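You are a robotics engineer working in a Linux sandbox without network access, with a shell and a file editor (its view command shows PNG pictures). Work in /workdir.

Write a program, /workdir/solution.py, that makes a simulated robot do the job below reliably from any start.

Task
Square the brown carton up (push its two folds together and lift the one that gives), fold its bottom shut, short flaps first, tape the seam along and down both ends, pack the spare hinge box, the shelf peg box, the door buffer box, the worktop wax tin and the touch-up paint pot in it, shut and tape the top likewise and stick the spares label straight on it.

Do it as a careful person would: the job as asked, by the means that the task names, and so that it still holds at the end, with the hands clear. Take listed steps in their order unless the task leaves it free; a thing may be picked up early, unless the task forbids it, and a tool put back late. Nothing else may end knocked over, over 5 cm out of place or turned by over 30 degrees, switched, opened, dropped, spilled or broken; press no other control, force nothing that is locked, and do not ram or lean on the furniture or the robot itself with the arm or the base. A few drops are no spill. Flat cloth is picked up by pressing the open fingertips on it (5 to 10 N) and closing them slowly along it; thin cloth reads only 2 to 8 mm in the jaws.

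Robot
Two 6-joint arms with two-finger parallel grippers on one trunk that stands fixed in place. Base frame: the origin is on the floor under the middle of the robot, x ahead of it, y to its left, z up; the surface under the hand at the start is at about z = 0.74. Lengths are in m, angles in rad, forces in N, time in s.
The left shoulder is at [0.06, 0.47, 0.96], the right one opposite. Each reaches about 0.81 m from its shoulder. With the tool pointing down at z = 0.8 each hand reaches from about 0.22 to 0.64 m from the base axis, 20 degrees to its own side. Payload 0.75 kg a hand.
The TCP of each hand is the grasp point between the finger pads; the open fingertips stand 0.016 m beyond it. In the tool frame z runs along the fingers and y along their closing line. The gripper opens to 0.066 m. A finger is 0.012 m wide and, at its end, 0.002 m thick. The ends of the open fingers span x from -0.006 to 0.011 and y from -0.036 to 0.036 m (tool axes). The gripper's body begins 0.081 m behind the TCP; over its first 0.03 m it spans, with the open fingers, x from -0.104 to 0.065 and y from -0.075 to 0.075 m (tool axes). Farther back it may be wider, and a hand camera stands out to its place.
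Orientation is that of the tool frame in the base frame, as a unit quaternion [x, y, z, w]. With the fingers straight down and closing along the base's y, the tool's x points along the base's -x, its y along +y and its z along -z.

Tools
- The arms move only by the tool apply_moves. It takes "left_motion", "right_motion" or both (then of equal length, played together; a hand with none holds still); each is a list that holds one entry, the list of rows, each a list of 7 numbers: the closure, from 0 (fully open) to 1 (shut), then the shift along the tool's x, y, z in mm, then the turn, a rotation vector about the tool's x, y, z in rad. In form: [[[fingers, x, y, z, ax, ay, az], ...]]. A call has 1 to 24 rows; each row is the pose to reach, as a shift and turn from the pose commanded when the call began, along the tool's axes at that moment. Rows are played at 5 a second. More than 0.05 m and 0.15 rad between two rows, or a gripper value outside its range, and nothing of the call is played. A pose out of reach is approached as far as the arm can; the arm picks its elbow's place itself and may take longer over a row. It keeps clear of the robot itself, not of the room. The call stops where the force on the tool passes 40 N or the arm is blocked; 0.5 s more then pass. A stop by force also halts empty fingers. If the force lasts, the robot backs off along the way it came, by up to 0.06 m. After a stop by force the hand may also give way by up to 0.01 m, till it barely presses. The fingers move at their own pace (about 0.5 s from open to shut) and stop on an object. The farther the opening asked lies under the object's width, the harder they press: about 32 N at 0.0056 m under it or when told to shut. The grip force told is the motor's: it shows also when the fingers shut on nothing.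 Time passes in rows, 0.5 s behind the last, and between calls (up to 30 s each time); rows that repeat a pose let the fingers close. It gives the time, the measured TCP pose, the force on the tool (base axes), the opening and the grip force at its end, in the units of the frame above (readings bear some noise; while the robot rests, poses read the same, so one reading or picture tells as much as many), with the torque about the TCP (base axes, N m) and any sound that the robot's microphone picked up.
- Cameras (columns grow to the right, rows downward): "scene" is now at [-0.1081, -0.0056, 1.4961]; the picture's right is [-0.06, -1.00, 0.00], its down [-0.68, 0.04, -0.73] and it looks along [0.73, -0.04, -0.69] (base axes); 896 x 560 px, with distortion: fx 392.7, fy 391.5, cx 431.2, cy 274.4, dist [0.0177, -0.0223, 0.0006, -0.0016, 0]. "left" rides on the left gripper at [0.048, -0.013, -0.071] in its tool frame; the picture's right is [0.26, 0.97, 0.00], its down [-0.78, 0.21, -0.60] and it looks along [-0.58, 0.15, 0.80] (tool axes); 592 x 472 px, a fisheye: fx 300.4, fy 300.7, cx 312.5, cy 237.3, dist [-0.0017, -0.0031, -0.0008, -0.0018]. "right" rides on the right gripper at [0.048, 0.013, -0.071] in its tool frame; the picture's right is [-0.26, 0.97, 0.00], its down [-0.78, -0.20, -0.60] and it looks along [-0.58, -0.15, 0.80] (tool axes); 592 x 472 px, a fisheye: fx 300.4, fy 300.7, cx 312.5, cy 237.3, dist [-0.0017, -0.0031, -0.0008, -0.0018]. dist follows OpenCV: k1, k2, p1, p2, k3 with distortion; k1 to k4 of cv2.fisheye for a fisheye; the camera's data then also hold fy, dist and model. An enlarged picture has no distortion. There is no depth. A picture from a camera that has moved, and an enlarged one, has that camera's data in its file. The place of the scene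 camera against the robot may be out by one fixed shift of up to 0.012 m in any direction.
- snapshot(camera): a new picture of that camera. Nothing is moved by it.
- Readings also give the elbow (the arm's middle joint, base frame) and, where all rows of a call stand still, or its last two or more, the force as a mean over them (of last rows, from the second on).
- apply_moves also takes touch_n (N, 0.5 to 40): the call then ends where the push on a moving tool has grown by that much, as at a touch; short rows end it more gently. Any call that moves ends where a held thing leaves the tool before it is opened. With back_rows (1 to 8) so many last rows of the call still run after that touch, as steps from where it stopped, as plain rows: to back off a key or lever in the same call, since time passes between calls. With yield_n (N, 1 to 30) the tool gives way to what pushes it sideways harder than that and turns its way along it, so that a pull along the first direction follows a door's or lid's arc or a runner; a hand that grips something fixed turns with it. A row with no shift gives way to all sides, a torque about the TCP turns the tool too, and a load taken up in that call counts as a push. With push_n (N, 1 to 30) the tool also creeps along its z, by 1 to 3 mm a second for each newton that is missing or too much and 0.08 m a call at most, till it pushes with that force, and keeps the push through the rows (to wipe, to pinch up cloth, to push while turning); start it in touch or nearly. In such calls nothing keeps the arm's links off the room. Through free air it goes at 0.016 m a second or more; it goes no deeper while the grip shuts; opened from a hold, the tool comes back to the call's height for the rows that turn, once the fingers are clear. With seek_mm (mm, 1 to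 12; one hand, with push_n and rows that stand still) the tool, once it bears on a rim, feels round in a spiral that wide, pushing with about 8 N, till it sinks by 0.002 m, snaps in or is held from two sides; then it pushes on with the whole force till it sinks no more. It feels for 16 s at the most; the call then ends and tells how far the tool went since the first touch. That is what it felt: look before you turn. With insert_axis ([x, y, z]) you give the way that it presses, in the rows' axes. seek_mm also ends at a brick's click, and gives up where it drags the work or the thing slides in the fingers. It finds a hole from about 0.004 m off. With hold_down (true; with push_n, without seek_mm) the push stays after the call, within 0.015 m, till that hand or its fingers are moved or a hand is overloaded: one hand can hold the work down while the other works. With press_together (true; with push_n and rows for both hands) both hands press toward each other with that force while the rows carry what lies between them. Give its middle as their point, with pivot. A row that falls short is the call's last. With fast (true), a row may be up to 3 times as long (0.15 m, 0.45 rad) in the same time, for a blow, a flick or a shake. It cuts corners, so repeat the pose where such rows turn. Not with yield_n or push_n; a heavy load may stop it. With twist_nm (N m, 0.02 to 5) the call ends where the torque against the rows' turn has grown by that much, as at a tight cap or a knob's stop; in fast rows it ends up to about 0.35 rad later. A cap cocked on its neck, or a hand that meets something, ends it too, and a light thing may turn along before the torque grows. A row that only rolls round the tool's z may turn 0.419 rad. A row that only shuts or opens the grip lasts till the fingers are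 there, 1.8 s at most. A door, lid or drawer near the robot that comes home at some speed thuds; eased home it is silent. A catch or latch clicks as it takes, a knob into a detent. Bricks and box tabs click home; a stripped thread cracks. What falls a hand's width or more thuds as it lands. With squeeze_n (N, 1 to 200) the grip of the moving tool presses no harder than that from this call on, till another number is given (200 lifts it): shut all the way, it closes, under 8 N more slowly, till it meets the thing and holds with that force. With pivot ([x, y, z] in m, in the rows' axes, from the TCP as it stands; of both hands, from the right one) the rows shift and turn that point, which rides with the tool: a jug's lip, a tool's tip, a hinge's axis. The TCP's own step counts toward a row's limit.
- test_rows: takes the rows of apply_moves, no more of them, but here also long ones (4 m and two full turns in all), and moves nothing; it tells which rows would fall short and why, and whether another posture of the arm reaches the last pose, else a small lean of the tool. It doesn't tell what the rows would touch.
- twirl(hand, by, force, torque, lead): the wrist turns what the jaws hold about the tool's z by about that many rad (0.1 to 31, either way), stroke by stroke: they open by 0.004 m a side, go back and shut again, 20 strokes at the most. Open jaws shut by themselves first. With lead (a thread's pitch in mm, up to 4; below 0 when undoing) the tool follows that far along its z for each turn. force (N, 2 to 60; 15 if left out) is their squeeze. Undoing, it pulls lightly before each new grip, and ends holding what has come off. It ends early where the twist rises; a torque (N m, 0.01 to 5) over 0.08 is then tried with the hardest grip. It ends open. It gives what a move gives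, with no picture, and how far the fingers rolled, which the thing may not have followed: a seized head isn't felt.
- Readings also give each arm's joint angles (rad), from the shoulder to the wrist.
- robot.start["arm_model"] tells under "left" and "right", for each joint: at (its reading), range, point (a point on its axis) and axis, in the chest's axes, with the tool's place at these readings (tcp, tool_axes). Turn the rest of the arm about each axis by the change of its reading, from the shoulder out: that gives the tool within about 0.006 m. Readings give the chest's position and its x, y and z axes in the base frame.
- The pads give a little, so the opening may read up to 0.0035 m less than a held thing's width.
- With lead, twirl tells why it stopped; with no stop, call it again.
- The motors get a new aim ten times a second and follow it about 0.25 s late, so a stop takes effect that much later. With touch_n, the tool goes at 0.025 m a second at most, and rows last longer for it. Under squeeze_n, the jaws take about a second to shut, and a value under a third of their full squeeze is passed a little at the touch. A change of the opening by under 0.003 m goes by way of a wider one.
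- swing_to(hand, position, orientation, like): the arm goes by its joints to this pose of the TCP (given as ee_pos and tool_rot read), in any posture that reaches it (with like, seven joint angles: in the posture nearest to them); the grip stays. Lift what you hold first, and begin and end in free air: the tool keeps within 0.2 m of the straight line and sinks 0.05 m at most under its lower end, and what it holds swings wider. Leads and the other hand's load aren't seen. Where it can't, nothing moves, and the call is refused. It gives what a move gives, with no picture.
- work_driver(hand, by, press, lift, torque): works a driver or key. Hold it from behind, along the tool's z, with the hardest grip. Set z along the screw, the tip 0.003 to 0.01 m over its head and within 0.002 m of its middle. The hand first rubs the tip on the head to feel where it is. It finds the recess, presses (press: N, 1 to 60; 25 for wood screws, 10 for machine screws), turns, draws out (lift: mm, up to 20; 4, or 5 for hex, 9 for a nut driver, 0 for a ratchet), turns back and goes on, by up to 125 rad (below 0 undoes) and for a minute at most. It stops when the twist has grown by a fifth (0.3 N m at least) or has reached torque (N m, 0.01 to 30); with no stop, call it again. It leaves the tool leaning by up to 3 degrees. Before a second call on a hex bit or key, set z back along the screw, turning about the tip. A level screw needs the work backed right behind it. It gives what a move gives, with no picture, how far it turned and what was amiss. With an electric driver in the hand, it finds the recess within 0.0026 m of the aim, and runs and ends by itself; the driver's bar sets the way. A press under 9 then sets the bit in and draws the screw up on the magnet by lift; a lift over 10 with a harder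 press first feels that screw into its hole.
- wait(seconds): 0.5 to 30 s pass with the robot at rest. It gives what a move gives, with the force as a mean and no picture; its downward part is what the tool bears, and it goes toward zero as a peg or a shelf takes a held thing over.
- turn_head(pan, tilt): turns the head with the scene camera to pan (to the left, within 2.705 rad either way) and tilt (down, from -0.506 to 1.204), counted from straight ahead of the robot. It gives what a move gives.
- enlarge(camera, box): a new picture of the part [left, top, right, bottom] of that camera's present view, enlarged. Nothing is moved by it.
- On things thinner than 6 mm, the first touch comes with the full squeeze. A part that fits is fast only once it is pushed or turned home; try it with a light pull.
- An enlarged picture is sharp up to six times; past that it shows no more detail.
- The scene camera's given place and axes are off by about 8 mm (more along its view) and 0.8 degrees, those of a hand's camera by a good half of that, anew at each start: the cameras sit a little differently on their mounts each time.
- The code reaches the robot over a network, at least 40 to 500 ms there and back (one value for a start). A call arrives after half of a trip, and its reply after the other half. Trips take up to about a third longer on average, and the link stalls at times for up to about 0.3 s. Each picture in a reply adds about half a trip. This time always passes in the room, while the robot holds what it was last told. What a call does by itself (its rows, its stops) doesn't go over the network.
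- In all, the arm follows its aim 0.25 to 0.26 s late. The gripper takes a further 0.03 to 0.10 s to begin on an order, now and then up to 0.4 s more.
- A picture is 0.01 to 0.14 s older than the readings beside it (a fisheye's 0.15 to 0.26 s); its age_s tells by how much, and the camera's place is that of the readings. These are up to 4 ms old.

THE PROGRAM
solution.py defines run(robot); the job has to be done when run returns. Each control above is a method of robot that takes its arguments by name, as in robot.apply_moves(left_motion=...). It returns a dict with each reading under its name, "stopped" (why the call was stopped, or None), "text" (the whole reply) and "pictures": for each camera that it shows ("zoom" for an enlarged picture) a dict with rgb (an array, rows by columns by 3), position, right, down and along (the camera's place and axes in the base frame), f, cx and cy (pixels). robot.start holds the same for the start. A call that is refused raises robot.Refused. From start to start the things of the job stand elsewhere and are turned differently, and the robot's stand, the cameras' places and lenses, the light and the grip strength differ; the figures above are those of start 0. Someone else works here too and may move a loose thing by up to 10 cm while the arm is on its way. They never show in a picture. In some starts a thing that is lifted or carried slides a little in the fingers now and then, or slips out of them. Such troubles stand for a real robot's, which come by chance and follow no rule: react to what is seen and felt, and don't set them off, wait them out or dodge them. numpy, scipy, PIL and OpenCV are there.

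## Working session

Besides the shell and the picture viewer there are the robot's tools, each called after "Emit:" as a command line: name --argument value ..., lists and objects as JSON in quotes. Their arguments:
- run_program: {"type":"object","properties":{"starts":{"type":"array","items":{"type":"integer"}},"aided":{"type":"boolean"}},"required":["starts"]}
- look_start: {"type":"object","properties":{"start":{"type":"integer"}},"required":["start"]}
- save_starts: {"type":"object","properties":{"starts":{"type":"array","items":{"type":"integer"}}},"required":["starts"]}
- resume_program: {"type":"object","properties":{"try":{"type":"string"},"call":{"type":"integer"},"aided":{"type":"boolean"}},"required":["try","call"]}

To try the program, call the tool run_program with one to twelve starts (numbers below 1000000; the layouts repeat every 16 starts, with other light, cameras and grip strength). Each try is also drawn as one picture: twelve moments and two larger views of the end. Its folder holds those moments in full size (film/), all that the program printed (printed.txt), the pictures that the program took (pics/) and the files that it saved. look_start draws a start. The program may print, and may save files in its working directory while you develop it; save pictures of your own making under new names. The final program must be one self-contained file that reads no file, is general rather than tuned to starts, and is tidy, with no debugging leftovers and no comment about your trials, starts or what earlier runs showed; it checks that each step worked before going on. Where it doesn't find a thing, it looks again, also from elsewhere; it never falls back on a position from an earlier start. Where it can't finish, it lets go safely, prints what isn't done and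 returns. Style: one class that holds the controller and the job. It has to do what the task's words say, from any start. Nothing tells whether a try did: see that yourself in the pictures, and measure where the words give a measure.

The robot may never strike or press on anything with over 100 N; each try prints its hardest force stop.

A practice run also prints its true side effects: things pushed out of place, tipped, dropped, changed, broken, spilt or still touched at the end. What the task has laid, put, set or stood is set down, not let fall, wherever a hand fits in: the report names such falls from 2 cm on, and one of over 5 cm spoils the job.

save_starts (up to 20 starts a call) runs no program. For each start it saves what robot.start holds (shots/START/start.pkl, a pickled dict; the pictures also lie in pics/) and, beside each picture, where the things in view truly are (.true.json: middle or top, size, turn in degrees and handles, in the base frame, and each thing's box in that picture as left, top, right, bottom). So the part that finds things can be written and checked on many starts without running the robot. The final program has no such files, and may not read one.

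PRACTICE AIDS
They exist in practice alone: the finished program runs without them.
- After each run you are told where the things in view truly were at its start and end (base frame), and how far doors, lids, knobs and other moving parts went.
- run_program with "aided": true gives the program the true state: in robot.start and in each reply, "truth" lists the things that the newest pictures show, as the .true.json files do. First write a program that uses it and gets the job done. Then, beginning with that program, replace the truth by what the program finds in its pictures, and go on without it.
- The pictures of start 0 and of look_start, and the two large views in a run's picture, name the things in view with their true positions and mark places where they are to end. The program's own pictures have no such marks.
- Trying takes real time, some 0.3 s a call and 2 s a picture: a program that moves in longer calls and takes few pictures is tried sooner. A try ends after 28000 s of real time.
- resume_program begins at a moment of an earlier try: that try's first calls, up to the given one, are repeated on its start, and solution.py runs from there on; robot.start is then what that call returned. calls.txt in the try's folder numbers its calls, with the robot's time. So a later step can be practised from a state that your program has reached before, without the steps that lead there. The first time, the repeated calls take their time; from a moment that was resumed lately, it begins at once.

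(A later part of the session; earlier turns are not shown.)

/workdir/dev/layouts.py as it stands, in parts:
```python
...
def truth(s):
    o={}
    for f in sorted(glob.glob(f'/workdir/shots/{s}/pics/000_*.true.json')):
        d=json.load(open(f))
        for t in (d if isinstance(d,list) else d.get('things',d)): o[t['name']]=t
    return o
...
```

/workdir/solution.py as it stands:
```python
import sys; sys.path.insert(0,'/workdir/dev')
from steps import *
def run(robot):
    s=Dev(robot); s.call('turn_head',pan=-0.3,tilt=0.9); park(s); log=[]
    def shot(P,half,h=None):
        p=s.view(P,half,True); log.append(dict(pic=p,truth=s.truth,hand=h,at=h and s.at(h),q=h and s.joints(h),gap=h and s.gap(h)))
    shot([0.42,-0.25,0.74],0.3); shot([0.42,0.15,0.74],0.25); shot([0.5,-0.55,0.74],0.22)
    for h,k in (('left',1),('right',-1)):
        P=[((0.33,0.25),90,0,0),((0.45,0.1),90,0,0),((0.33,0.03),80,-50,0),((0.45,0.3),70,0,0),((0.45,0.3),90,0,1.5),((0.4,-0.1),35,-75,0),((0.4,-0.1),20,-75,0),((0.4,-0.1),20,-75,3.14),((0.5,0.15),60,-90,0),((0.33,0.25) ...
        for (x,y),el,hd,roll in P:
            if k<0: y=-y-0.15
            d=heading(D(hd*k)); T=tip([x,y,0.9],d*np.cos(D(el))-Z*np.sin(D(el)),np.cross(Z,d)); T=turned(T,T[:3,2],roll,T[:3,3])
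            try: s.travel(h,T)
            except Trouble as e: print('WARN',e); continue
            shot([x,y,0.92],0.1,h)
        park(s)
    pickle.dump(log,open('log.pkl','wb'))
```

```bash
cd /workdir; for r in 036 037 038 039 040 041 042 053 054 055 056 057 058; do echo "=== $r"; tail -n +3 runs/${r}_start13/solution.py; done
```

```text
=== 036
def run(robot):
    s=Dev(robot); park(s); C,a,b=s.lying(); print([n for n in s.things])
    crack(s,C,a,b); s.view(C+0.08*a+0.05*Z); s.call('wait',seconds=8); s.view(C+0.08*a+0.05*Z); s.show('cracked')
    s.go('left',[shift(s.aim['left'],0.018*Z),shift(s.aim['left'],0.05*Z-0.03*b)],step=0.006); s.view(C+0.08*a+0.05*Z); s.mark('released')
    print(s.truth['brown carton'])
=== 037
def run(robot):
    s=Dev(robot); s.n=81; s.closure['left']=1.; s.call('snapshot',camera='scene'); C=np.array([0.537,-0.137,0.74]); a=heading(D(-118)); b=np.cross(Z,a); s.true_things()
    s.things['carton']=(flat(C+0.035*a+0.08*Z,np.arctan2(a[1],a[0])),np.array([0.155,0.135,0.08])); park(s)
    standup(s,C,a,b,D(66.3),(0.43,-0.17),heading(D(-145)))
    s.travel('right',tool([0.28,-0.62,1.08],-Z,Y)); s.view([0.45,-0.17,0.88]); print(s.truth['brown carton']); s.mark('stood')
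=== 038
def run(robot):
    s=Dev(robot,('037',93)); s.show('before','right'); print(s.q['right'],s.joints('right'))
    try: s.grip(0.3,'right')
    except Trouble: print(s.now['text'][:400])
    s.go('right',along(s.aim['right'],[0,0,-0.05]),step=0.015)
    s.things['carton']=(flat([0.455,-0.19,0.875],D(-144)),np.array([0.17,0.09,0.135]))
    s.travel('right',tool([0.28,-0.62,1.08],-Z,Y)); s.view([0.45,-0.17,0.88]); s.mark('stood')
=== 039
def run(robot):
    s=Dev(robot,('038',98)); V=[0.45,-0.2,0.9]; s.view(V,0.25)
    c,a,e=tube(s); Hn=(c[1]+c[2])/2+0.925*Z; m=-unit(a-e*(a@e))
    s.grip(1,'right')
    def P(ang,off=0.002,el=70): return tip(flap_pt(Hn,m,D(ang),0.06,off),m*np.cos(D(el))-Z*np.sin(D(el)),np.cross(Z,m))
    path=[shift(P(0,0.03,55),0.06*Z),P(0,0.03,55)]+[P(t,el=55+t/4) for t in range(0,131,10)]
    s.travel('right',path); s.go('right',path[1:3],step=0.015); s.show('touch','right')
    for k in (6,9,12):
        s.go('right',path[k-3:k],step=0.01); s.show(f'k{k}','right'); s.view(V,0.25)
    s.by('right',0.1*Z); s.view(V,0.25)
=== 040
def run(robot):
    s=Dev(robot,('038',98)); V=[0.45,-0.2,0.9]; s.view(V,0.25)
    c,a,e=tube(s); Hn=(c[1]+c[2])/2+0.925*Z; m=-unit(a-e*(a@e))
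    s.grip(1,'right')
    def P(ang,off=0.002,el=70): return tip(flap_pt(Hn,m,D(ang),0.06,off),m*np.cos(D(el))-Z*np.sin(D(el)),np.cross(Z,m))
    path=[shift(P(0,0.03,55),0.06*Z),P(0,0.03,55)]+[P(t,el=55+t/4) for t in range(0,131,10)]
    s.travel('right',path); s.go('right',path[1:3],step=0.015); s.show('touch','right')
    for k in (6,9,12):
        s.go('right',path[k-3:k],step=0.01); s.show(f'k{k}','right'); s.view(V,0.25)
    s.by('right',0.1*Z); s.view(V,0.25)
=== 041
def run(robot):
    s=Dev(robot,('038',98)); V=[0.45,-0.2,0.9]; s.true_up('right'); s.show('sync'); s.view(V,0.25)
    c,a,e=tube(s); n=np.cross(a,-Z); Hn=(c[1]+c[2])/2+0.925*Z; m=-unit(a-e*(a@e))
    s.grip(1,'right'); s.grip(0,'left')
    Ls=[tool((c[0]+c[1])/2+1.009*Z+0.008*n+0.006*Z,n*np.cos(D(20))-Z*np.sin(D(20)),sg*a) for sg in (1,-1)]
    L=Ls[s.choose('left',[[shift(L,0.04*Z),L] for L in Ls],without=('carton',))]
    s.travel('left',[shift(L,0.04*Z),L])
    for dz in (0.01,0.0,-0.005,-0.01):
        s.go('left',shift(L,dz*Z),step=0.005); s.show(f'dz{dz}','left')
    def P(ang,off=0.002,el=70): return tip(flap_pt(Hn,m,D(ang),0.06,off),m*np.cos(D(el))-Z*np.sin(D(el)),np.cross(Z,m))
    path=[shift(P(0,0.03,55),0.06*Z),P(0,0.03,55)]+[P(t,el=55+t/4) for t in range(0,131,10)]
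    s.travel('right',path); s.go('right',path[1:3],step=0.015); s.show('touch','right'); s.mark('ready')
    for k in (6,9,12):
        s.go('right',path[k-3:k],step=0.01); s.show(f'k{k}'); s.view(V,0.25)
    s.by('right',0.1*Z); s.view(V,0.25)
=== 042
def run(robot):
    s=Dev(robot,('041',118)); V=[0.45,-0.2,0.9]; s.view(V,0.25)
    c,a,e=tube(s); tubethings(s,c,a,e); m=-unit(a-e*(a@e))
    P=shortpath(s,c[1],e,m,m,0.925)
    s.go('right',P[:3],step=0.02); s.show('touch','right')
    for k in (5,7,10,13):
        s.go('right',P[k-3:k] if k>7 else P[k-2:k],step=0.01); s.show(f'k{k}','right'); s.view(V,0.25)
    s.by('right',0.12*Z); s.view(V,0.25); s.mark('near done')
    c,a,e=tube(s); tubethings(s,c,a,e); m=unit(a-e*(a@e))
    P=shortpath(s,c[0],e,m,-m,0.925)
    s.travel('right',P); s.go('right',P[:3],step=0.02); s.show('touch','right')
    for k in (5,7,10,13):
        s.go('right',P[k-3:k] if k>7 else P[k-2:k],step=0.01); s.show(f'k{k}','right'); s.view(V,0.25)
    s.go("right",P[:6][::-1]); s.view(V,0.25)
=== 053
def run(robot):
    s=Dev(robot,('048',243)); V=[0.43,-0.17,0.9]; O,f,n=geo(s)
    s.by('right',0.04*f,step=0.008)
    s.by('left',0.08*Z-0.06*n); s.grip(0,'left'); s.view(V,0.25); O,f,n=geo(s)
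    Hn=O-0.083*n-0.05*f-0.002*Z
    P=[holdpose(flap_pt(Hn,n,D(t),0.066,off),n,33) for t,off in ((40,0.03),(45,0.008),(60,0.008),(75,0.008),(90,0.008))]
    s.travel('left',P); s.go('left',P[1:],step=0.008,push=[0*Z,-3*Z,-5*Z,-8*Z]); s.show('F','left'); s.view(V,0.25)
    T=s.aim['left']; piv=put(T,[0,0,TIP])+0.033*f
    Q=[turned(T,n,D(-3)*np.sign(np.cross(n,-f)[2])*-1,piv)]; Q.append(turned(Q[0],Z,D(29),piv)); Q.append(turned(T,Z,D(29),piv))
    print('#',[put(q,[[0,0.033,TIP],[0,-0.033,TIP]])[:,2].round(4) for q in Q],best_track('left',[T]+Q)[0])
    s.go('left',Q,step=0.008,push=[-6*Z,-6*Z,-12*Z]); s.show('straddle','left'); s.view(V,0.25)
    s.by('right',0.08*Z); s.view(V,0.25); s.mark('held')
    G=flat([0.546,-0.595,0.769],D(-8)); takegun(s,G); s.show('gun','right'); s.view(V,0.25); s.mark('gun')
=== 054
def run(robot):
    s=Dev(robot,('053',262)); O,f,n=geo(s); s.st['held']=inverse(GRIP)
    s.go('left',s.aim['left'],push=-16*Z)
    g=lambda x,h,p: gunpose(O+x*f+h*Z,D(p),f)@inverse(s.st['held'])
    s.travel('right',[g(0.15,0.03,53),g(0.14,-0.022,63),g(0.13,0.01,55),g(-0.132,0.012,47),g(-0.132,-0.075,47),g(-0.132,-0.075,68)]); tshow(s,'over'); fixgun(s)
    s.go('right',[g(0.15,0.03,53),g(0.147,-0.022,62)],step=0.01); tshow(s,'down'); fixgun(s)
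    W=[(0.132,-0.022,65,-8*f),(0.132,0,58,-7*f),(0.1285,0.0085,56,-5*f-4*Z),(0.12,0.012,56,-2*f-7*Z),(0.08,0.012,60,-8*Z),(0.035,0.012,64,-8*Z)]
    for k,(x,h,p,F) in enumerate(W):
        s.go('right',g(x,h,p),step=0.005,push=F); sounds(s); tshow(s,k,0.15,O+0.06*f+0.02*Z)
    s.mark('half')
    s.by('left',0.04*Z-0.03*n,step=0.01); tshow(s,'off',0.2)
    L=holdpose(O-0.05*n+0.0*f+0.008*Z,n,33); s.go('left',shift(L,0.04*Z-0.03*n)); tshow(s,'aside',0.2)
    s.go('left',[shift(L,0.01*Z),L],step=0.008,push=[0*Z,-14*Z]); s.show('hold','left'); tshow(s,'hold',0.2); s.mark('hop')
=== 055
def run(robot):
    s=Dev(robot,('054',286)); O,f,n=geo(s); s.by('left',0.05*Z-0.04*n); s.grip(0,'left')
    T=O+0.125*f-0.02*Z
    handlook(s,'left',T,[T+0.1*f-0.2*n+h*Z for h in (0.0,0.04,0.08)],0.08,(-0.4,0,0))
    s.by('right',0.03*f+0.02*Z,step=0.005); sounds(s); s.call('snapshot',camera='left')
    handlook(s,'left',T,[T+0.12*f-0.18*n+h*Z for h in (0.0,0.04,0.08)],0.1,(-0.4,0,0))
=== 056
def run(robot):
    s=Dev(robot,('054',268)); O,f,n=geo(s)
    g=lambda x,h,p: gunpose(O+x*f+h*Z,D(p),f)@inverse(s.st['held'])
    fixgun(s)
    W=[(0.134,-0.022,65,-6*f),(0.134,0.005,58,-5*f),(0.133,0.02,56,-3*f),(0.118,0.028,56,0*Z),(0.108,0.014,56,-3*Z),(0.08,0.012,60,-7*Z),(0.035,0.012,64,-7*Z)]
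    for k,(x,h,p,F) in enumerate(W):
        s.go('right',g(x,h,p),step=0.005,push=F); sounds(s); tshow(s,k,0.15,O+0.06*f+0.02*Z)
    s.mark('half')
    s.by('left',0.04*Z-0.03*n,step=0.01); tshow(s,'off',0.2)
    L=holdpose(O-0.05*n+0.0*f+0.008*Z,n,33); s.go('left',shift(L,0.04*Z-0.03*n)); tshow(s,'aside',0.2)
    s.go('left',[shift(L,0.01*Z),L],step=0.008,push=[0*Z,-14*Z]); s.show('hold','left'); tshow(s,'hold',0.2); s.mark('hop')
=== 057
def run(robot):
    s=Dev(robot,('056',288)); O,f,n=geo(s)
    g=lambda x,h,p: gunpose(O+x*f+h*Z,D(p),f)@inverse(s.st['held'])
    W=[(-0.04,0.012,54,-7*Z),(-0.11,0.012,45,-7*Z),(-0.128,0.012,44,-4*Z),(-0.14,0.0,44,0*Z),(-0.134,-0.012,44,5*f),(-0.134,-0.04,44,6*f),(-0.134,-0.07,44,6*f),(-0.134,-0.07,54,6*f),(-0.137,-0.07,64,6*f),(-0.141,-0.07,72,6*f),(-0.16,-0.075,72,0*f),(-0.18,-0.03,66,0*f)]
    for k,(x,h,p,F) in enumerate(W):
        s.go('right',g(x,h,p),step=0.006,turn=0.04,push=F); sounds(s); tshow(s,k,0.15,O-0.09*f-0.01*Z)
=== 058
def run(robot):
    s=Dev(robot,('057',294)); O,f,n=geo(s)
    g=lambda x,h,p: gunpose(O+x*f+h*Z,D(p),f)@inverse(s.st['held'])
    W=[(-0.122,0.012,30,-5*Z),(-0.138,0.002,28,0*Z),(-0.136,-0.008,28,2*f),(-0.136,-0.02,28,2*f),(-0.136,-0.035,28,2*f),(-0.136,-0.05,30,2*f)]
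    for k,(x,h,p,F) in enumerate(W):
        s.go('right',g(x,h,p),step=0.006,turn=0.04,push=F); sounds(s); tshow(s,k,0.1,O-0.12*f-0.02*Z)
```

```bash
cd /workdir; for r in 061 063 064 065 067; do echo "=== $r"; tail -n +3 runs/${r}_start13/solution.py; done; echo; tail -n +3 runs/068_start3/solution.py; cat dev/layouts.py; python3 dev/layouts.py | cut -c1-230
```

```text
=== 061
def run(robot):
    s=Dev(robot,('058',300)); O,f,n=geo(s)
    g=lambda x,h,p: gunpose(O+x*f+h*Z,D(p),f)@inverse(s.st['held'])
    W=[(-0.132,-0.004,28,9*f),(-0.132,-0.03,28,9*f),(-0.132,-0.07,30,9*f),(-0.132,-0.07,56,8*f)]
    for k,(x,h,p,F) in enumerate(W):
        s.go('right',g(x,h,p),step=0.006,turn=0.04,push=F); sounds(s); tshow(s,k,0.1,O-0.12*f-0.02*Z)
    s.go('right',[g(-0.165,-0.055,52),g(-0.17,0.06,52)],step=0.012); sounds(s)
    s.by('left',0.05*Z-0.05*n); putgun(s,flat([0.546,-0.595,0.769],D(-8))); s.view(O-0.06*f,0.14); s.mark('back')
    s.travel('left',tool([0.35,0.1,1.05],-Z,Y)); O,f,n=geo(s)
    O1=np.array([0.42,-0.165,0.931]); f1=heading(D(12))
    P=[tip(O+0.04*Z,-Z,-n),tip(O,-Z,-n),tip(O1,-Z,np.cross(Z,f1))]
    s.travel('right',P); s.go('right',P[1],step=0.01,push=-6*Z); s.go('right',P[2],step=0.01,turn=0.04,push=-6*Z); s.by('right',0.05*Z); s.view(O1,0.25); s.mark('dragged')
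=== 063
def run(robot):
    s=Dev(robot,('058',302)); O,f,n=geo(s)
    g=lambda x,h,p: gunpose(O+x*f+h*Z,D(p),f)@inverse(s.st['held'])
    def rep(k):
        sounds(s); l=s.lag('right')*1000; r=(roller(s)-put(s.aim['right'],s.nose['right']))*1000; print(f'     lag {l@f:.1f} {l[2]:.1f} nose {r@f:.1f} {r[2]:.1f}'); tshow(s,k,0.1,O-0.12*f-0.02*Z)
    for x,h in ((-0.132,-0.018),(-0.127,-0.016),(-0.122,-0.014),(-0.117,-0.012),(-0.117,-0.022),(-0.117,-0.032),(-0.117,-0.045),(-0.117,-0.06)):
        s.go('right',g(x,h,26),step=0.005,turn=0.04,push=5*f); rep(x)
    s.go('right',g(-0.124,-0.06,40),step=0.005,turn=0.04,push=5*f); rep('cut')
    s.go('right',g(-0.13,-0.06,49),step=0.005,turn=0.04,push=5*f); rep('cut')
    s.go('right',[g(-0.165,-0.055,49),g(-0.17,0.07,50)],step=0.012); rep('off')
=== 064
def run(robot):
    s=Dev(robot,('061',324)); V=[0.42,-0.16,0.88]; s.view(V,0.25); O,f,n=geo(s)
    C0=np.array([*O[:2],0.929-0.082]); C1=np.array([0.42,-0.19,0.74+0.082]); f1=heading(D(15))
    best=None
    for sense in (1,-1):
        o={}
        for h in HANDS:
            c=[flippaths(C0,f,C1,f1,sense,h,r,18) for r in (1,-1)]; t=[best_track(h,p) for p in c]; i=int(np.argmax([x[0] for x in t])); o[h]=(t[i][0],c[i],t[i][1])
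            print('#',sense,h,i,round(t[i][0],2),None if t[i][1] is None else dict(zip(['table']+list(s.things)+['o'],s.clearances(h,t[i][1],0).min(axis=0).round(3).tolist())))
        m=min(v[0] for v in o.values())
        if best is None or m>best[0]: best=(m,o)
    P={h:best[1][h][1] for h in HANDS}; s.grip(0,'left','right')
    for h in HANDS: s.travel(h,P[h])
    s.mark('ready'); s.view(V,0.25)
    F=7; push=lambda k,i:{'left':F*n,'right':-F*n}
    s.move({h:P[h][1] for h in HANDS},step=0.005,push={'left':F*n,'right':-F*n}); s.show('pinch'); s.view(V,0.25)
    for a,b in ((2,3),(3,5),(5,7),(7,9),(9,11),(11,13)):
        s.move({h:P[h][a:b] for h in HANDS},step=0.015,turn=0.08,push={'left':F*n,'right':-F*n}); s.show(f'k{b}'); s.view(V,0.25)
    s.move({h:P[h][13] for h in HANDS},step=0.01); s.view(V,0.25); s.mark('flipped')
=== 065
def lab(s,tag,V,half=0.12):
    s.view(V,half,True); s.show(tag,'left'); print('   ',{k:v for k,v in s.truth.get('spares label',{}).items() if k in('centre','yaw','tilt','size')})
def run(robot):
    s=Dev(robot,('061',324)); s.view([0.42,-0.16,0.88],0.25); O,f,n=geo(s)
    s.travel('right',tool([0.3,-0.45,1.1],-Z,Y))
    Lc=np.array([0.609,0.121,0.815]); d=heading(D(-4)); E=Lc-0.057*d
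    s.things['label feeder']=(flat([0.635,0.119,0.777],D(-94)),np.array([0.06,0.059,0.0375]))
    def G(p,d,el,sg): return tip(p,d*np.cos(D(el))-Z*np.sin(D(el)),sg*Z)
    c=[[G(E-0.03*d+0.015*Z,d,el,sg),G(E+0.015*d,d,el,sg),G(E-0.06*d+0.04*Z,d,el,sg)] for el in (15,20,25,30) for sg in (1,-1)]
    i=s.choose('left',c,0.55,('label feeder',),near=0.01); P=c[i]; print('#',i); sg=(1,-1)[i%2]
    s.grip(0.55,'left'); s.travel('left',P); lab(s,'before',Lc); s.go('left',P[1],step=0.006); lab(s,'in',Lc)
    s.grip(1,'left'); lab(s,'grip',Lc); s.mark('grip')
    for k in range(3):
        s.by('left',-0.035*d+0.012*Z,step=0.006); lab(s,'pull',Lc-0.03*k*d)
    s.by('left',0.15*Z,step=0.015); lab(s,'up',s.aim['left'][:3,3]+0.04*d); s.call('snapshot',camera='left'); s.mark('up')
=== 067
def lab(s,tag,V,half=0.13):
    s.view(V,half,True); s.show(tag); print('   ',{k:v for k,v in s.truth.get('spares label',{}).items() if k in('centre','yaw','tilt')})
def run(robot):
    s=Dev(robot,('065',342)); O,f,n=geo(s,0.929); d=heading(D(-30)); f=np.cross(Z,d); sg=np.sign(s.aim["left"][2,1]); E=O-0.065*d
    def G(p,el): return tip(p,d*np.cos(D(el))-Z*np.sin(D(el)),sg*Z)
    s.load['left']=(0,np.array([[0,0,0.05,0.04],[0,0,0.09,0.04]]))
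    P=[G(E+0.024*d+0.12*Z,30),G(E+0.024*d+0.07*Z,30),G(E+0.018*d+0.045*Z,28),G(E+0.015*d+0.025*Z,25),G(E+0.015*d+0.01*Z,22)]
    s.travel('left',P); del s.load['left']; V=E+0.05*d
    for T in P[1:]:
        s.go('left',T,step=0.006); lab(s,'lay',V)
    z=unit(-Z-0.6*d); R=lambda x,h: tip(E+x*d+h*Z,z,f)
    s.grip(0.4,'right'); s.travel('right',[R(0.09,0.05),R(0.09,0)]); s.go('right',R(0.09,0.012)); s.go('right',R(0.09,0),step=0.004,push=-6*Z); lab(s,'press',V); s.mark('pressed')
    s.grip(0.8,'left'); lab(s,'open',V); s.by('left',-0.04*d+0.004*Z,step=0.006); lab(s,'out',V); s.by('left',-0.04*d+0.05*Z)
    s.go('right',R(0.01,0),step=0.008,push=-6*Z); lab(s,'wipe',V); s.by('right',0.1*Z); lab(s,'done',V)

def run(robot):
    s=Dev(robot); s.call('turn_head',pan=-0.3,tilt=0.9); park(s); log=[]
    def shot(P,half,h=None):
        p=s.view(P,half,True); log.append(dict(pic=p,truth=s.truth,hand=h,at=h and s.at(h),q=h and s.joints(h),gap=h and s.gap(h)))
    shot([0.42,-0.25,0.74],0.3); shot([0.42,0.15,0.74],0.25); shot([0.5,-0.55,0.74],0.22)
    for h,k in (('left',1),('right',-1)):
        P=[((0.33,0.25),90,0,0),((0.45,0.1),90,0,0),((0.33,0.03),80,-50,0),((0.45,0.3),70,0,0),((0.45,0.3),90,0,1.5),((0.4,-0.1),35,-75,0),((0.4,-0.1),20,-75,0),((0.4,-0.1),20,-75,3.14),((0.5,0.15),60,-90,0),((0.33,0.25),90,0,0)]
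        for (x,y),el,hd,roll in P:
            if k<0: y=-y-0.15
            d=heading(D(hd*k)); T=tip([x,y,0.9],d*np.cos(D(el))-Z*np.sin(D(el)),np.cross(Z,d)); T=turned(T,T[:3,2],roll,T[:3,3])
            try: s.travel(h,T)
            except Trouble as e: print('WARN',e); continue
            shot([x,y,0.92],0.1,h)
        park(s)
    pickle.dump(log,open('log.pkl','wb'))
import json,glob,numpy as np,cv2,pickle
def truth(s):
    o={}
    for f in sorted(glob.glob(f'/workdir/shots/{s}/pics/000_*.true.json')):
        d=json.load(open(f))
        for t in (d if isinstance(d,list) else d.get('things',d)): o[t['name']]=t
    return o
if __name__=='__main__':
  from base import *
  tiles=[]
  for s in range(16):
    T=truth(s); pic=loadpic(f'/workdir/shots/{s}/pics/000_scene')
    res=0.003; xs=np.arange(0.95,0.1,-res); ys=np.arange(0.5,-0.85,-res)
    P=np.stack([xs[:,None]+0*ys,0*xs[:,None]+ys,0.74+0*xs[:,None]*ys],-1)
    uv=project(pic,P.reshape(-1,3)).reshape(len(xs),len(ys),2).astype(np.float32)
    im=cv2.remap(pic['rgb'],uv[...,0],uv[...,1],cv2.INTER_LINEAR)
    px=lambda p:(int((0.5-p[1])/res),int((0.95-p[0])/res))
    for x in (0.2,0.4,0.6,0.8): im[int((0.95-x)/res),::5]=255
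    for y in (-0.6,-0.4,-0.2,0,0.2,0.4): im[::5,int((0.5-y)/res)]=255
    for n,t in T.items():
        if 'size' in t and 'centre' in t and n!='spares label':
            c=np.array(t['centre'][:2]); a=np.array([np.cos(D(t['yaw'])),np.sin(D(t['yaw']))]); b=np.array([-a[1],a[0]]); w,h=np.array(t['size'][:2])/2
            if n=='brown carton': c=c+0.085*a; w,h=0.205,0.1345
            cv2.polylines(im,[np.array([px(c+i*w*a+j*h*b) for i,j in((1,1),(1,-1),(-1,-1),(-1,1))])],True,(0,255,255),1)
    cv2.putText(im,str(s),(3,18),0,0.6,(255,255,0),2); tiles.append(im)
  cv2.imwrite('/workdir/tmp/m.png',np.vstack([np.hstack(tiles[i:i+4]) for i in range(0,16,4)])[...,::-1])
```

View /workdir/start0/pics/000_scene.png

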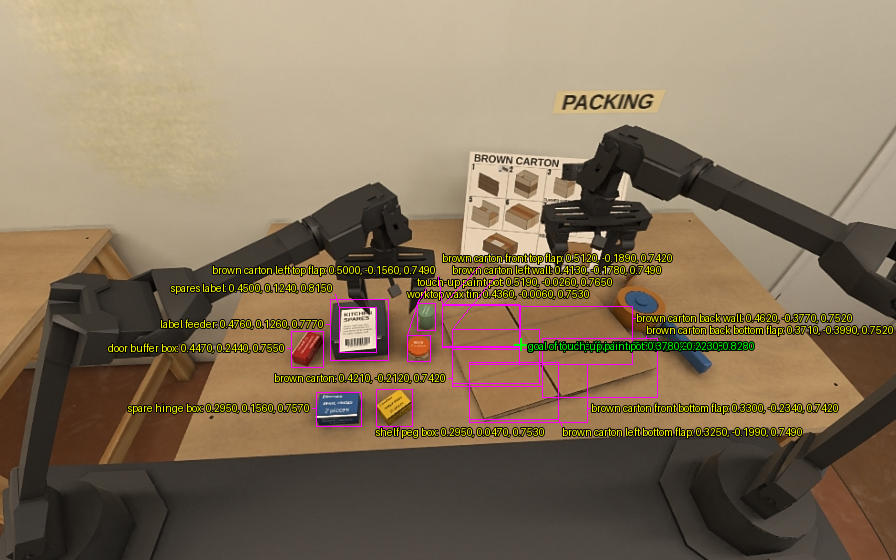

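View /workdir/tmp/m.png

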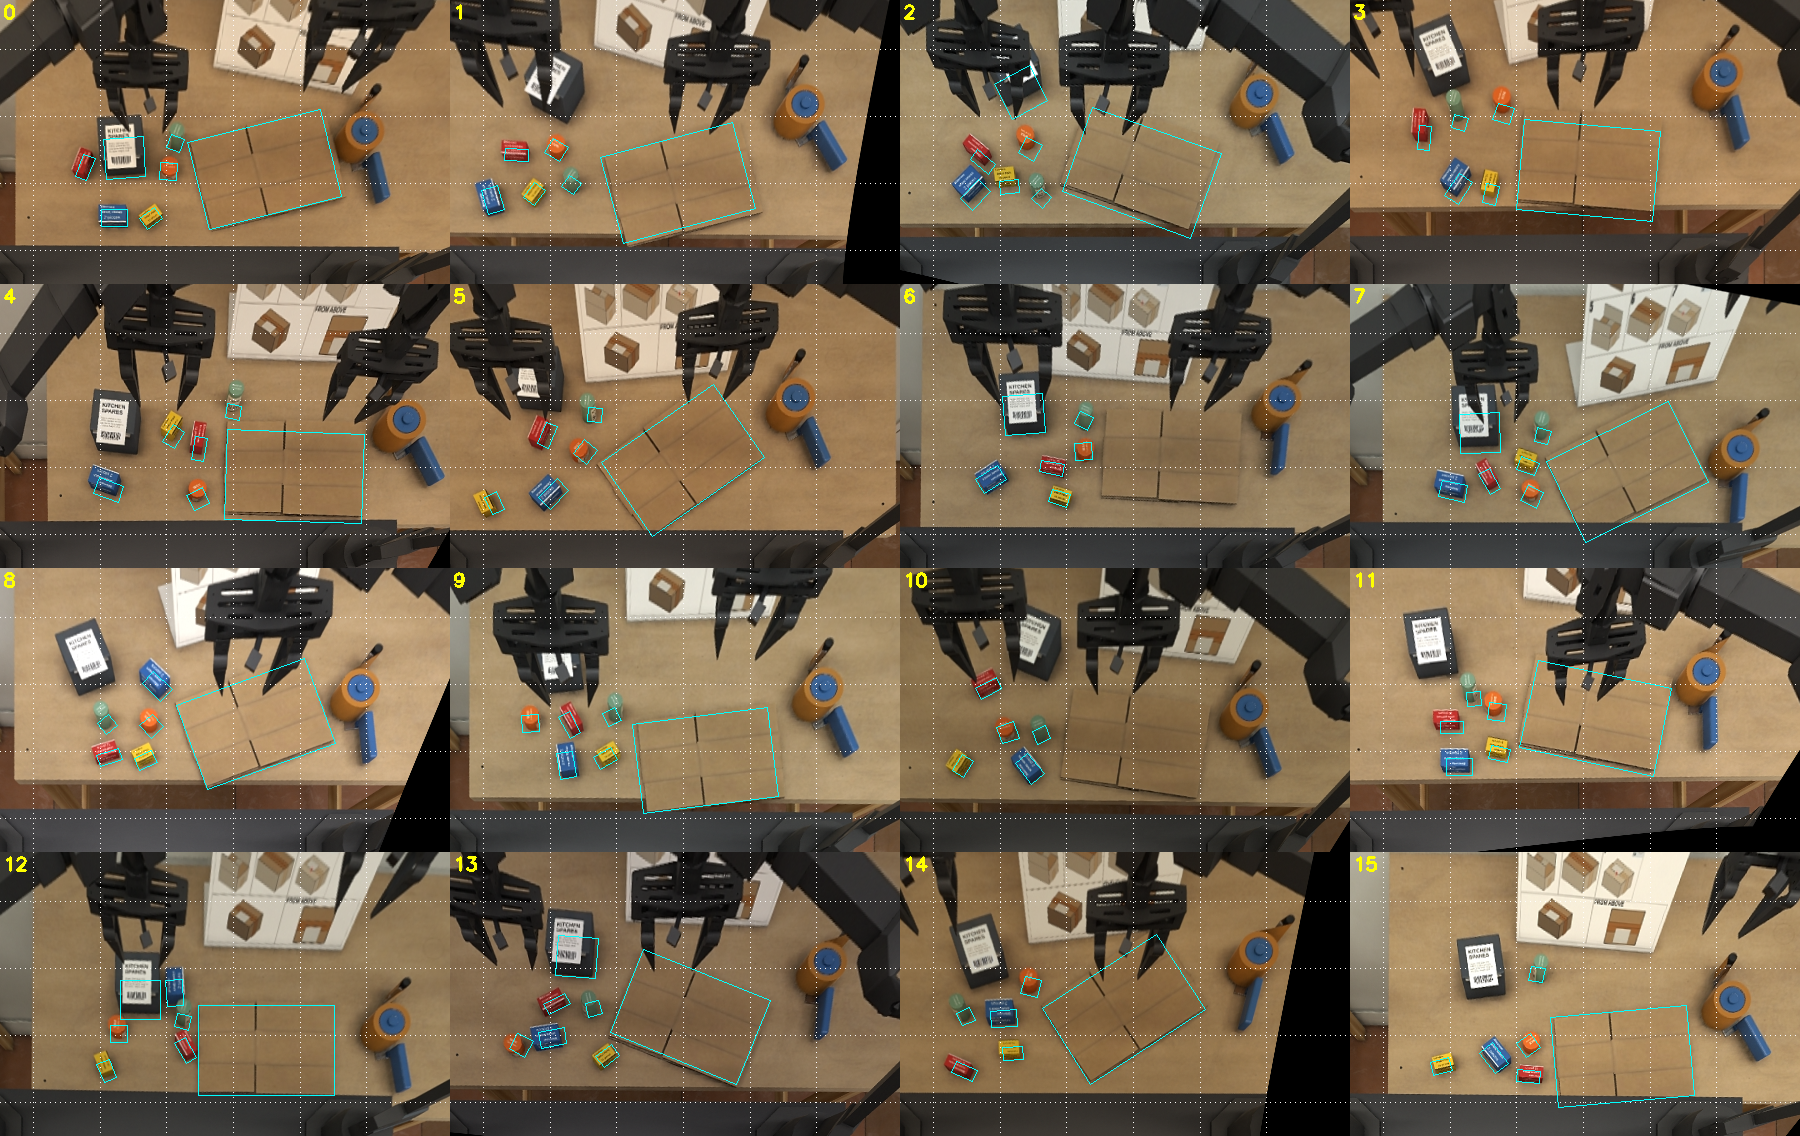

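```bash
cd /workdir; cat > /tmp/l.py <<'E'
import sys; sys.path.insert(0,'/workdir/dev')
from layouts import truth
for s in range(16):
    T=truth(s); o=f'{s:2d}'
    for k,n in (('C','brown carton'),('gun','blue tape gun'),('fd','label feeder'),('hg','spare hinge box'),('pg','shelf peg box'),('bf','door buffer box'),('tin','worktop wax tin'),('pot','touch-up paint pot')):
        t=T.get(n)
        o+=f' {k} '+('?' if t is None else f'{t["centre"][0]*100:.0f},{t["centre"][1]*100:.0f}'+(f',{t["yaw"]:.0f}' if k in('C','gun','fd') else ''))
    print(o,[n for n in T if not n.startswith('brown') and n not in('blue tape gun','label feeder','spare hinge box','shelf peg box','door buffer box','worktop wax tin','touch-up paint pot','spares label')])
E
python3 /tmp/l.py
```

```text
 0 C 42,-21,-76 gun ? fd 48,13,-86 hg 30,16 pg 30,5 bf 45,24 tin 44,-1 pot 52,-3 []
 1 C 38,-10,-75 gun ? fd ? hg 35,37 pg 37,25 bf 49,30 tin 50,18 pot 40,14 []
 2 C 46,-14,-110 gun ? fd 67,14,-62 hg 36,27 pg 39,17 bf 46,25 tin 50,11 pot 36,8 []
 3 C 45,-13,-95 gun ? fd ? hg 38,17 pg 37,8 bf 54,28 tin 61,4 pot 58,17 []
 4 C 38,-30,-92 gun ? fd ? hg 33,17 pg 49,-2 bf 46,-10 tin 30,-10 pot 57,-20 []
 5 C 37,-13,-55 gun ? fd ? hg 32,19 pg 29,37 bf 50,21 tin 45,9 pot 56,6 []
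 6 C ? gun ? fd 56,13,-86 hg 36,23 pg 31,2 bf 40,4 tin 45,-5 pot 54,-5 []
 7 C 35,-26,-64 gun ? fd 50,11,-88 hg 33,19 pg 40,-3 bf 36,8 tin 31,-5 pot 49,-8 []
 8 C 45,-19,-70 gun ? fd ? hg 60,3 pg 37,6 bf 38,17 tin 48,4 pot 48,18 []
 9 C 36,-18,-83 gun ? fd ? hg 36,15 pg 38,3 bf 48,14 tin 48,26 pot 50,2 []
10 C ? gun ? fd ? hg 35,11 pg 36,31 bf 59,23 tin 46,18 pot 45,8 []
11 C 52,-15,-102 gun ? fd ? hg 35,17 pg 39,5 bf 47,20 tin 52,6 pot 56,13 []
12 C 36,-22,-90 gun ? fd 51,8,-90 hg 53,-2 pg 29,18 bf 36,-6 tin 40,14 pot 44,-5 []
13 C 49,-14,-112 gun ? fd 64,12,-94 hg 39,19 pg 34,3 bf 49,18 tin 37,29 pot 48,7 []
14 C 43,-10,-57 gun ? fd ? hg 45,19 pg 34,16 bf 29,31 tin 55,11 pot 46,30 []
15 C 33,-23,-85 gun ? fd ? hg 33,7 pg 31,23 bf 28,-4 tin 37,-4 pot 58,-6 []
```

```bash
cd /workdir; for r in 034 035; do echo "=== $r"; tail -n +3 runs/${r}_start13/solution.py; cut -c1-200 runs/${r}_start13/printed.txt | head -30; done; cut -c1-200 runs/036_start13/printed.txt; cut -c1-200 runs/037_start13/printed.txt | head; head -5 runs/037_start13/calls.txt | cut -c1-200; tail -3 runs/037_start13/calls.txt | cut -c1-200; ls runs/037_start13; grep -l "106" runs/0[0-3]*/printed.txt | tr '\n' ' '
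```

```text
=== 034
def run(robot):
    s=Ctl(robot,('026',81)); s.look([0.5,-0.2,0.8]); C,a,b=carton(s); ph=angle(s)
    e=np.array([np.cos(ph),0,np.sin(ph)]); mid=0.085*e
    K0=along(kframe(C+0.002*Z,a,b),mid)
    a1=hor(D(-145)); K2=kframe([0.45,-0.17,0.74+0.134],a1,-Z)
    path=[shift(K0,0.03*Z)]+[between(K0,K2,t) for t in np.linspace(0,1,7)[1:]]
    for T,z in zip(path[1:],(0.90,0.92,0.925,0.925,0.92,0.895)): T[2,3]=z
    path.append(K2); best=None
    for p in (15,25,35):
      for sg in (1,-1):
        g=frame([0.12,-0.108,0],np.cos(D(p))*Y-np.sin(D(p))*e,y=sg*np.cross(Y,e))
        P=[along(K0@g,[0,0,-0.05]),K0@g]+[K@g for K in path]; P.append(along(P[-1],[0,0,-0.05])); m=branch('right',P)[0]; print(p,sg,round(m,2))
        if best is None or m>best[0]: best=(m,P)
    P=best[1]
    s.by('left',0.15*Z); s.swing('left',down([0.35,0.3,1.05])); s.by('right',0.1*Z)
    s.reach('right',[shift(P[0],0.08*Z)]+P); s.mv('right',P[:2],step=0.015); s.go(gr=1.,hold=2); s.show('grip',['right'])
    s.mv('right',P[2:-2]); s.look([0.45,-0.17,0.88]); s.mv('right',P[-2],step=0.005); s.go(gr=0.); s.mv('right',P[-1]); s.by('right',-0.12*Y+0.03*Z)
    s.look([0.45,-0.17,0.88]); print(s.truth['brown carton'],s.truth.get('brown carton inside'))
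   T wall 66.3 | bot L0.6 R0.7 F-0.0 B1.5 | top R-0.0 B0.0 | ([0.537, -0.137, 0.742], -118.0, 0)
15 1 0.51
15 -1 -5.24
25 1 0.63
25 -1 -5.23
35 1 0.67
35 -1 -0.07
WARN posture [ 0.548  0.049  2.438  0.251  1.058 -0.674] [ 1.2375  0.1452  2.2344 -1.2407  1.1044 -0.383 ]
[89] grip | r [ 0.194 -0.336  0.839] e[-175.2 -113.5   19.1] 106.6d F[-1.  1.  1.] g0.1
   T wall 66.3 | bot L0.6 R0.7 B1.5 | top R-0.0 B0.0 | ([0.537, -0.137, 0.742], -118.0, 0)
   T wall None | bot L0.6 | top  | ([0.537, -0.137, 0.742], -118.0, 0)
{'name': 'brown carton', 'centre': [0.537, -0.137, 0.742], 'size': [0.24, 0.101, 0.004], 'yaw': -118.0, 'tilt': 0, 'foot_top_z': [0.74, 0.744]} None
=== 035
def run(robot):
    s=Ctl(robot,('026',81)); s.look([0.5,-0.2,0.8]); C,a,b=carton(s); ph=angle(s)
    e=np.array([np.cos(ph),0,np.sin(ph)]); mid=0.085*e
    K0=along(kframe(C+0.002*Z,a,b),mid)
    a1=hor(D(-145)); K2=kframe([0.45,-0.17,0.74+0.134],a1,-Z)
    path=[shift(K0,0.03*Z)]+[between(K0,K2,t) for t in np.linspace(0,1,7)[1:]]
    for T,z in zip(path[1:],(0.90,0.92,0.925,0.925,0.92,0.895)): T[2,3]=z
    path.append(K2); best=None
    for p in (15,25,35):
      for sg in (1,-1):
        g=frame([0.12,-0.108,0],np.cos(D(p))*Y-np.sin(D(p))*e,y=sg*np.cross(Y,e))
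        P=[along(K0@g,[0,0,-0.05]),K0@g]+[K@g for K in path]; P.append(along(P[-1],[0,0,-0.05])); m=branch('right',P)[0]; print(p,sg,round(m,2))
        if best is None or m>best[0]: best=(m,P)
    P=best[1]
    s.by('left',0.15*Z); s.swing('left',down([0.35,0.3,1.05])); s.by('right',0.1*Z)
    s.reach('right',[shift(P[0],0.08*Z)]+P); s.mv('right',P[:2],step=0.015); s.go(gr=1.,hold=2); s.show('grip',['right'])
    s.mv('right',P[2:-2]); s.look([0.45,-0.17,0.88]); s.mv('right',P[-2],step=0.005); s.go(gr=0.); s.mv('right',P[-1]); s.by('right',-0.12*Y+0.03*Z)
    s.look([0.45,-0.17,0.88]); print(s.truth['brown carton'],s.truth.get('brown carton inside'))
   T wall 66.3 | bot L0.6 R0.7 F-0.0 B1.5 | top R-0.0 B0.0 | ([0.537, -0.137, 0.742], -118.0, 0)
15 1 0.51
15 -1 -5.24
25 1 0.63
25 -1 -5.23
35 1 0.67
35 -1 -0.07
[88] grip | r [ 0.369 -0.22   0.82 ] e[0.1 1.9 0.4] 0.2d F[-0. -1. -0.] g0.2
   T wall 46.9 | bot L0.6 R0.6 F0.9 B1.3 | top R-0.0 B0.0 | ([0.606, -0.118, 0.742], -118.0, 0)
   T wall 46.9 | bot R0.6 B1.3 | top R-0.0 B0.0 | ([0.606, -0.118, 0.742], -118.0, 0)
{'name': 'brown carton', 'centre': [0.606, -0.118, 0.742], 'size': [0.24, 0.101, 0.004], 'yaw': -118.0, 'tilt': 0, 'foot_top_z': [0.74, 0.743]} None
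['trunk', 'wall', 'spare hinge box', 'shelf peg box', 'door buffer box', 'worktop wax tin', 'touch-up paint pot', 'label feeder', 'blue tape gun']
   T[16] wall 35.9 | bot L0.1 R1.9 F-0.6 B-0.1 | top R-0.0 B0.0 | ([0.507, -0.137, 0.742], -114.0, 0)
   T[18] wall 36.4 | bot L0.1 R1.9 F-0.6 B-0.1 | top R-0.0 B0.0 | ([0.507, -0.136, 0.742], -114.0, 0)
[18] cracked | l [ 0.372 -0.092  0.754] e[ 4.4 -6.5 17.5] 1.6d F[-5.  6. 10.] g0.0 | r [ 0.333 -0.33   0.872] e[ 1.8 -3.2  0.2] 0.8d F[ 0. -2. -3.] g66.1
   T[20] wall 22.7 | bot L0.1 R1.3 F-1.2 B-0.1 | top R-0.0 B0.0 | ([0.514, -0.125, 0.753], -114.0, 5)
== released [20]
{'name': 'brown carton', 'centre': [0.514, -0.125, 0.753], 'size': [0.24, 0.101, 0.004], 'yaw': -114.0, 'tilt': 5, 'foot_top_z': [0.74, 0.766]}
[91] grip | r [ 0.368 -0.223  0.82 ] e[-0.8 -0.8 -0.3] 0.4d F[-1. -1.  1.] g2.9
Traceback (most recent call last):
  File "solution.py", line 6, in run
    standup(s,C,a,b,D(66.3),(0.43,-0.17),heading(D(-145)))
    ~~~~~~~^^^^^^^^^^^^^^^^^^^^^^^^^^^^^^^^^^^^^^^^^^^^^^^
  File "/workdir/dev/steps.py", line 33, in standup
1 2.5 s swing_to
2 4.0 s swing_to
3 5.5 s apply_moves
4 6.8 s apply_moves
5 8.1 s apply_moves
92 262.2 s apply_moves
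93 263.6 s apply_moves
94 266.1 s apply_moves
calls.txt
film
film.png
pics
printed.txt
solution.py
state.pkl
runs/012_start13/printed.txt runs/020_start13/printed.txt runs/034_start13/printed.txt 
```

```bash
cd /workdir; python3 dev/mont.py 042 zoom 4 400; cp tmp/m.png tmp/a.png
```

```text
/workdir/runs/042_start13 12 (1600, 753)
```

View /workdir/tmp/a.png

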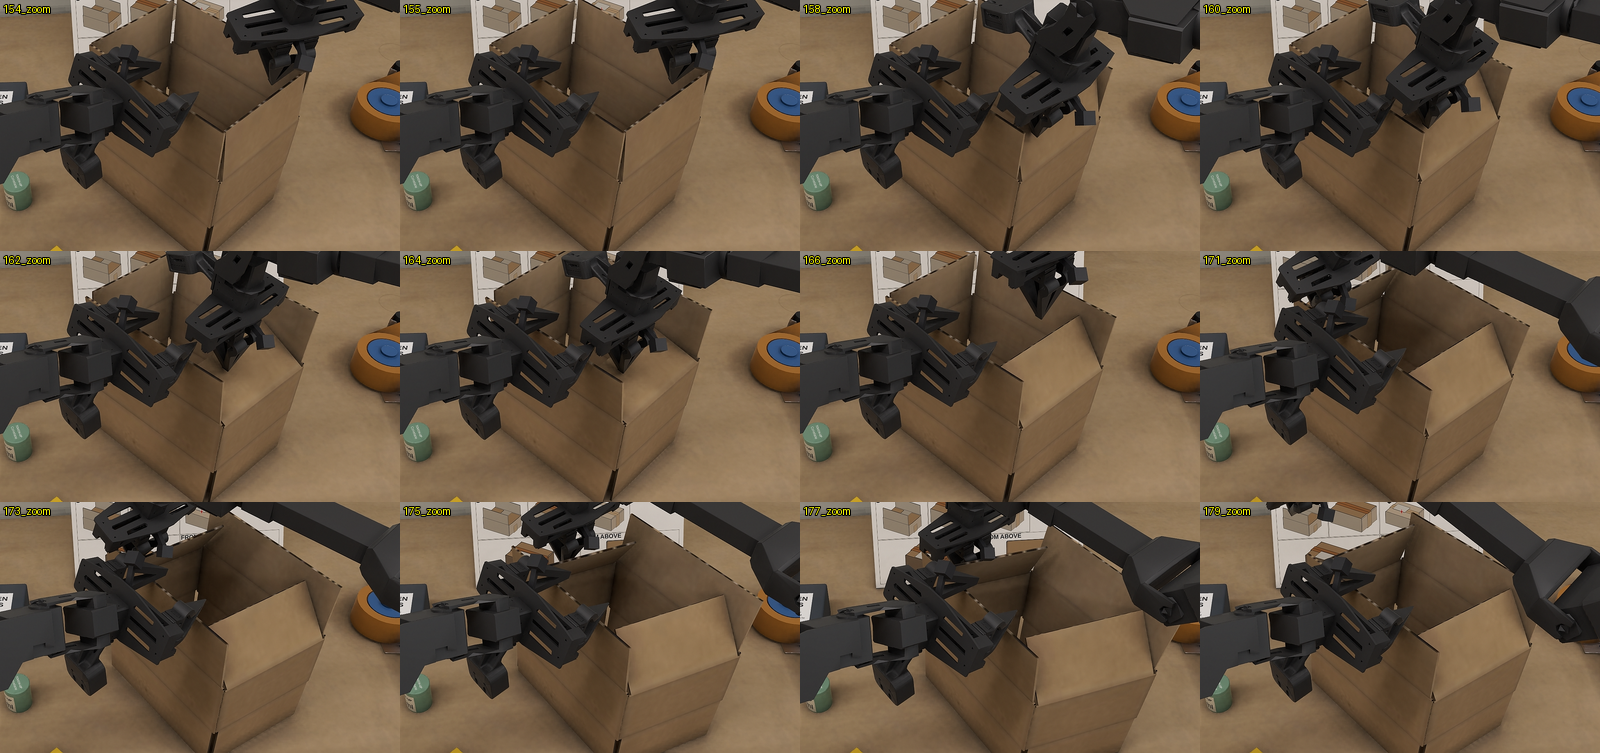

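```bash
cd /workdir; for r in 018 019 020; do echo "=== $r"; tail -n +3 runs/${r}_start13/solution.py | cut -c1-260; grep "T wall" runs/${r}_start13/printed.txt | cut -c1-110 | head -12; done
```

```text
=== 018
def run(robot):
    s=Ctl(robot); C,a,b=carton(s)
    tl=D(35); tr=D(58)
    L=tip(C-0.0*a-0.0*b+0.011*Z,-Z*np.cos(tl)+unit([0.5,-0.86,0])*np.sin(tl),[0.86,0.5,0]); R=tip(C+0.305*a-0.12*b,-Z*np.cos(tr)-a*np.sin(tr),Z,0.034)
    s.swing('right',shift(R,[0,0,0.15])); s.swing('left',shift(L,[0,0,0.15]))
    s.go(shift(L,[0,0,0.03]),shift(R,[0,0,0.03]),gl=1); 
    s.go(shift(L,[0,0,0.004]),shift(R,[0,0,0.0005]),step=0.01); s.show('near')
    s.by('left',-0.03*Z,step=0.004); s.show('down',['left'])
    s.by('right',-0.036*a,step=0.004); s.show('push',['right'])
    R=s.aim['right']
    def arc(t): return shift(R,0.07*((1-np.cos(t))*b+np.sin(t)*Z))
    last=0
    for th in (5,10,20,0,30,45,0,60,90,30,0):
        s.mv('right',[arc(D(x)) for x in np.linspace(last,th,4)[1:]],step=0.01,hold=3); last=th; s.show('arc %d'%th)
        s.look(C+0.1*a+0.02*Z,0.25)
    s.call('wait',seconds=10)
    s.look(C+0.08*a+0.05*Z)
=== 019
def run(robot):
    s=Ctl(robot); C,a,b=carton(s)
    tl=D(48); tr=D(58)
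    L=tip(C-0.0*a-0.04*b+0.011*Z,-Z*np.cos(tl)+unit([0.5,-0.86,0])*np.sin(tl),[0.86,0.5,0]); R=tip(C+0.305*a-0.12*b,-Z*np.cos(tr)-a*np.sin(tr),Z,0.034)
    s.swing('right',shift(R,[0,0,0.15])); s.swing('left',shift(L,[0,0,0.10]))
    s.go(shift(L,[0,0,0.03]),shift(R,[0,0,0.03]),gl=1); 
    s.go(shift(L,[0,0,0.004]),shift(R,[0,0,0.0005]),step=0.01); s.show('near')
    s.by('left',-0.03*Z,step=0.004); s.show('down',['left'])
    s.by('right',-0.036*a,step=0.004); s.show('push',['right'])
    R=s.aim['right']
    def arc(t): return shift(R,0.07*((1-np.cos(t))*b+np.sin(t)*Z))
    last=0
    for th in (5,10,20,0,30,45,0,60,90,30,0):
        s.mv('right',[arc(D(x)) for x in np.linspace(last,th,4)[1:]],step=0.01,hold=3); last=th; s.show('arc %d'%th)
        s.look(C+0.1*a+0.02*Z,0.25)
    s.call('wait',seconds=10)
    s.look(C+0.08*a+0.05*Z)
=== 020
def run(robot):
    s=Ctl(robot); C,a,b=carton(s)
    tl=D(30); tr=D(58)
    L=tip(C-0.008*a-0.15*b,-Z*np.cos(tl)+b*np.sin(tl),-a); R=tip(C+0.305*a-0.10*b,-Z*np.cos(tr)-a*np.sin(tr),Z,0.034)
    s.swing('right',shift(R,[0,0,0.15])); s.swing('left',shift(L,[0,0,0.15]))
    s.go(shift(L,[0,0,0.03]),shift(R,[0,0,0.03]),gl=1)
    s.go(shift(L,[0,0,0.004]),shift(R,[0,0,0.0005]),step=0.01)
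    s.land('left',lift=0.0005)
    s.by('right',-0.032*a,step=0.004)
    s.by('left',0.026*b,step=0.004); s.show('in',['left'])
    s.by('left',-0.018*Z,step=0.004); s.show('down',['left'])
    R=s.aim['right']; th0=D(2)
    def arc(t): return shift(R,0.16*((np.cos(t)-np.cos(th0))*a+(np.sin(t)-np.sin(th0))*Z)-0.006*b*min(1,t/0.3))
    s.mv('right',[arc(D(x)) for x in np.linspace(2,14,4)[1:]],step=0.02); s.look(C+0.08*a+0.05*Z)
    if s.truth['brown carton left wall']['now']<7: return
    # hop deeper
    s.mv('left',[shift(s.aim['left'],0.024*Z),shift(s.aim['left'],0.024*Z+0.025*b),shift(s.aim['left'],0.025*b)],step=0.03); s.show('hop'); s.look(C+0.08*a+0.05*Z)
    if s.truth['brown carton left wall']['now']<7: return
    last=14
    for th in (45,70,90,110,125,100,80):
        s.mv('right',[arc(D(x)) for x in np.linspace(last,th,4)[1:]],step=0.02); last=th; s.show('arc %d'%th)
        s.look(C+0.08*a+0.05*Z)
    s.by('right',0.08*a+0.03*Z,step=0.01); s.show('off')
    s.look(C+0.08*a+0.05*Z)
   T wall 13.1 | bot L0.0 R0.9 F-0.7 B-0.2 | top F0.2 B0.0 | ([0.505, -0.143, 0.742], -116.0, 0)
   T wall 12.1 | bot L0.3 R1.5 F-1.6 B-0.8 | top F0.7 B0.0 | ([0.525, -0.156, 0.742], -120.0, 1)
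   T wall 39.0 | bot L0.3 R3.9 F-1.5 B-1.5 | top R0.2 | ([0.525, -0.157, 0.742], -120.0, 1)
   T wall 55.5 | bot L0.3 R5.8 F0.3 B-1.4 | top F0.7 | ([0.536, -0.155, 0.743], -122.0, 1)
   T wall 32.2 | bot L0.2 R2.8 F1.1 B-1.1 | top R0.2 | ([0.587, -0.109, 0.763], -131.0, 10)
   T wall 22.9 | bot L2.5 R3.6 F-1.2 B-2.3 | top R0.2 B0.0 | ([0.593, -0.103, 0.772], -132.0, 14)
   T wall 16.1 | bot L2.8 R-0.0 F-1.9 B1.0 | top R0.2 B0.0 | ([0.605, -0.079, 0.777], -132.0, 17)
   T wall 15.8 | bot L1.2 R0.2 F-0.6 B0.7 | top R0.2 | ([0.598, -0.089, 0.78], -129.0, 18)
   T wall 4.9 | bot L0.4 R0.4 F0.0 B-1.1 | top F0.5 B0.0 | ([0.594, -0.106, 0.742], -126.0, 0)
   T wall 4.9 | bot L0.4 R0.4 F0.0 B-1.1 | top B0.0 | ([0.594, -0.106, 0.742], -126.0, 0)
```

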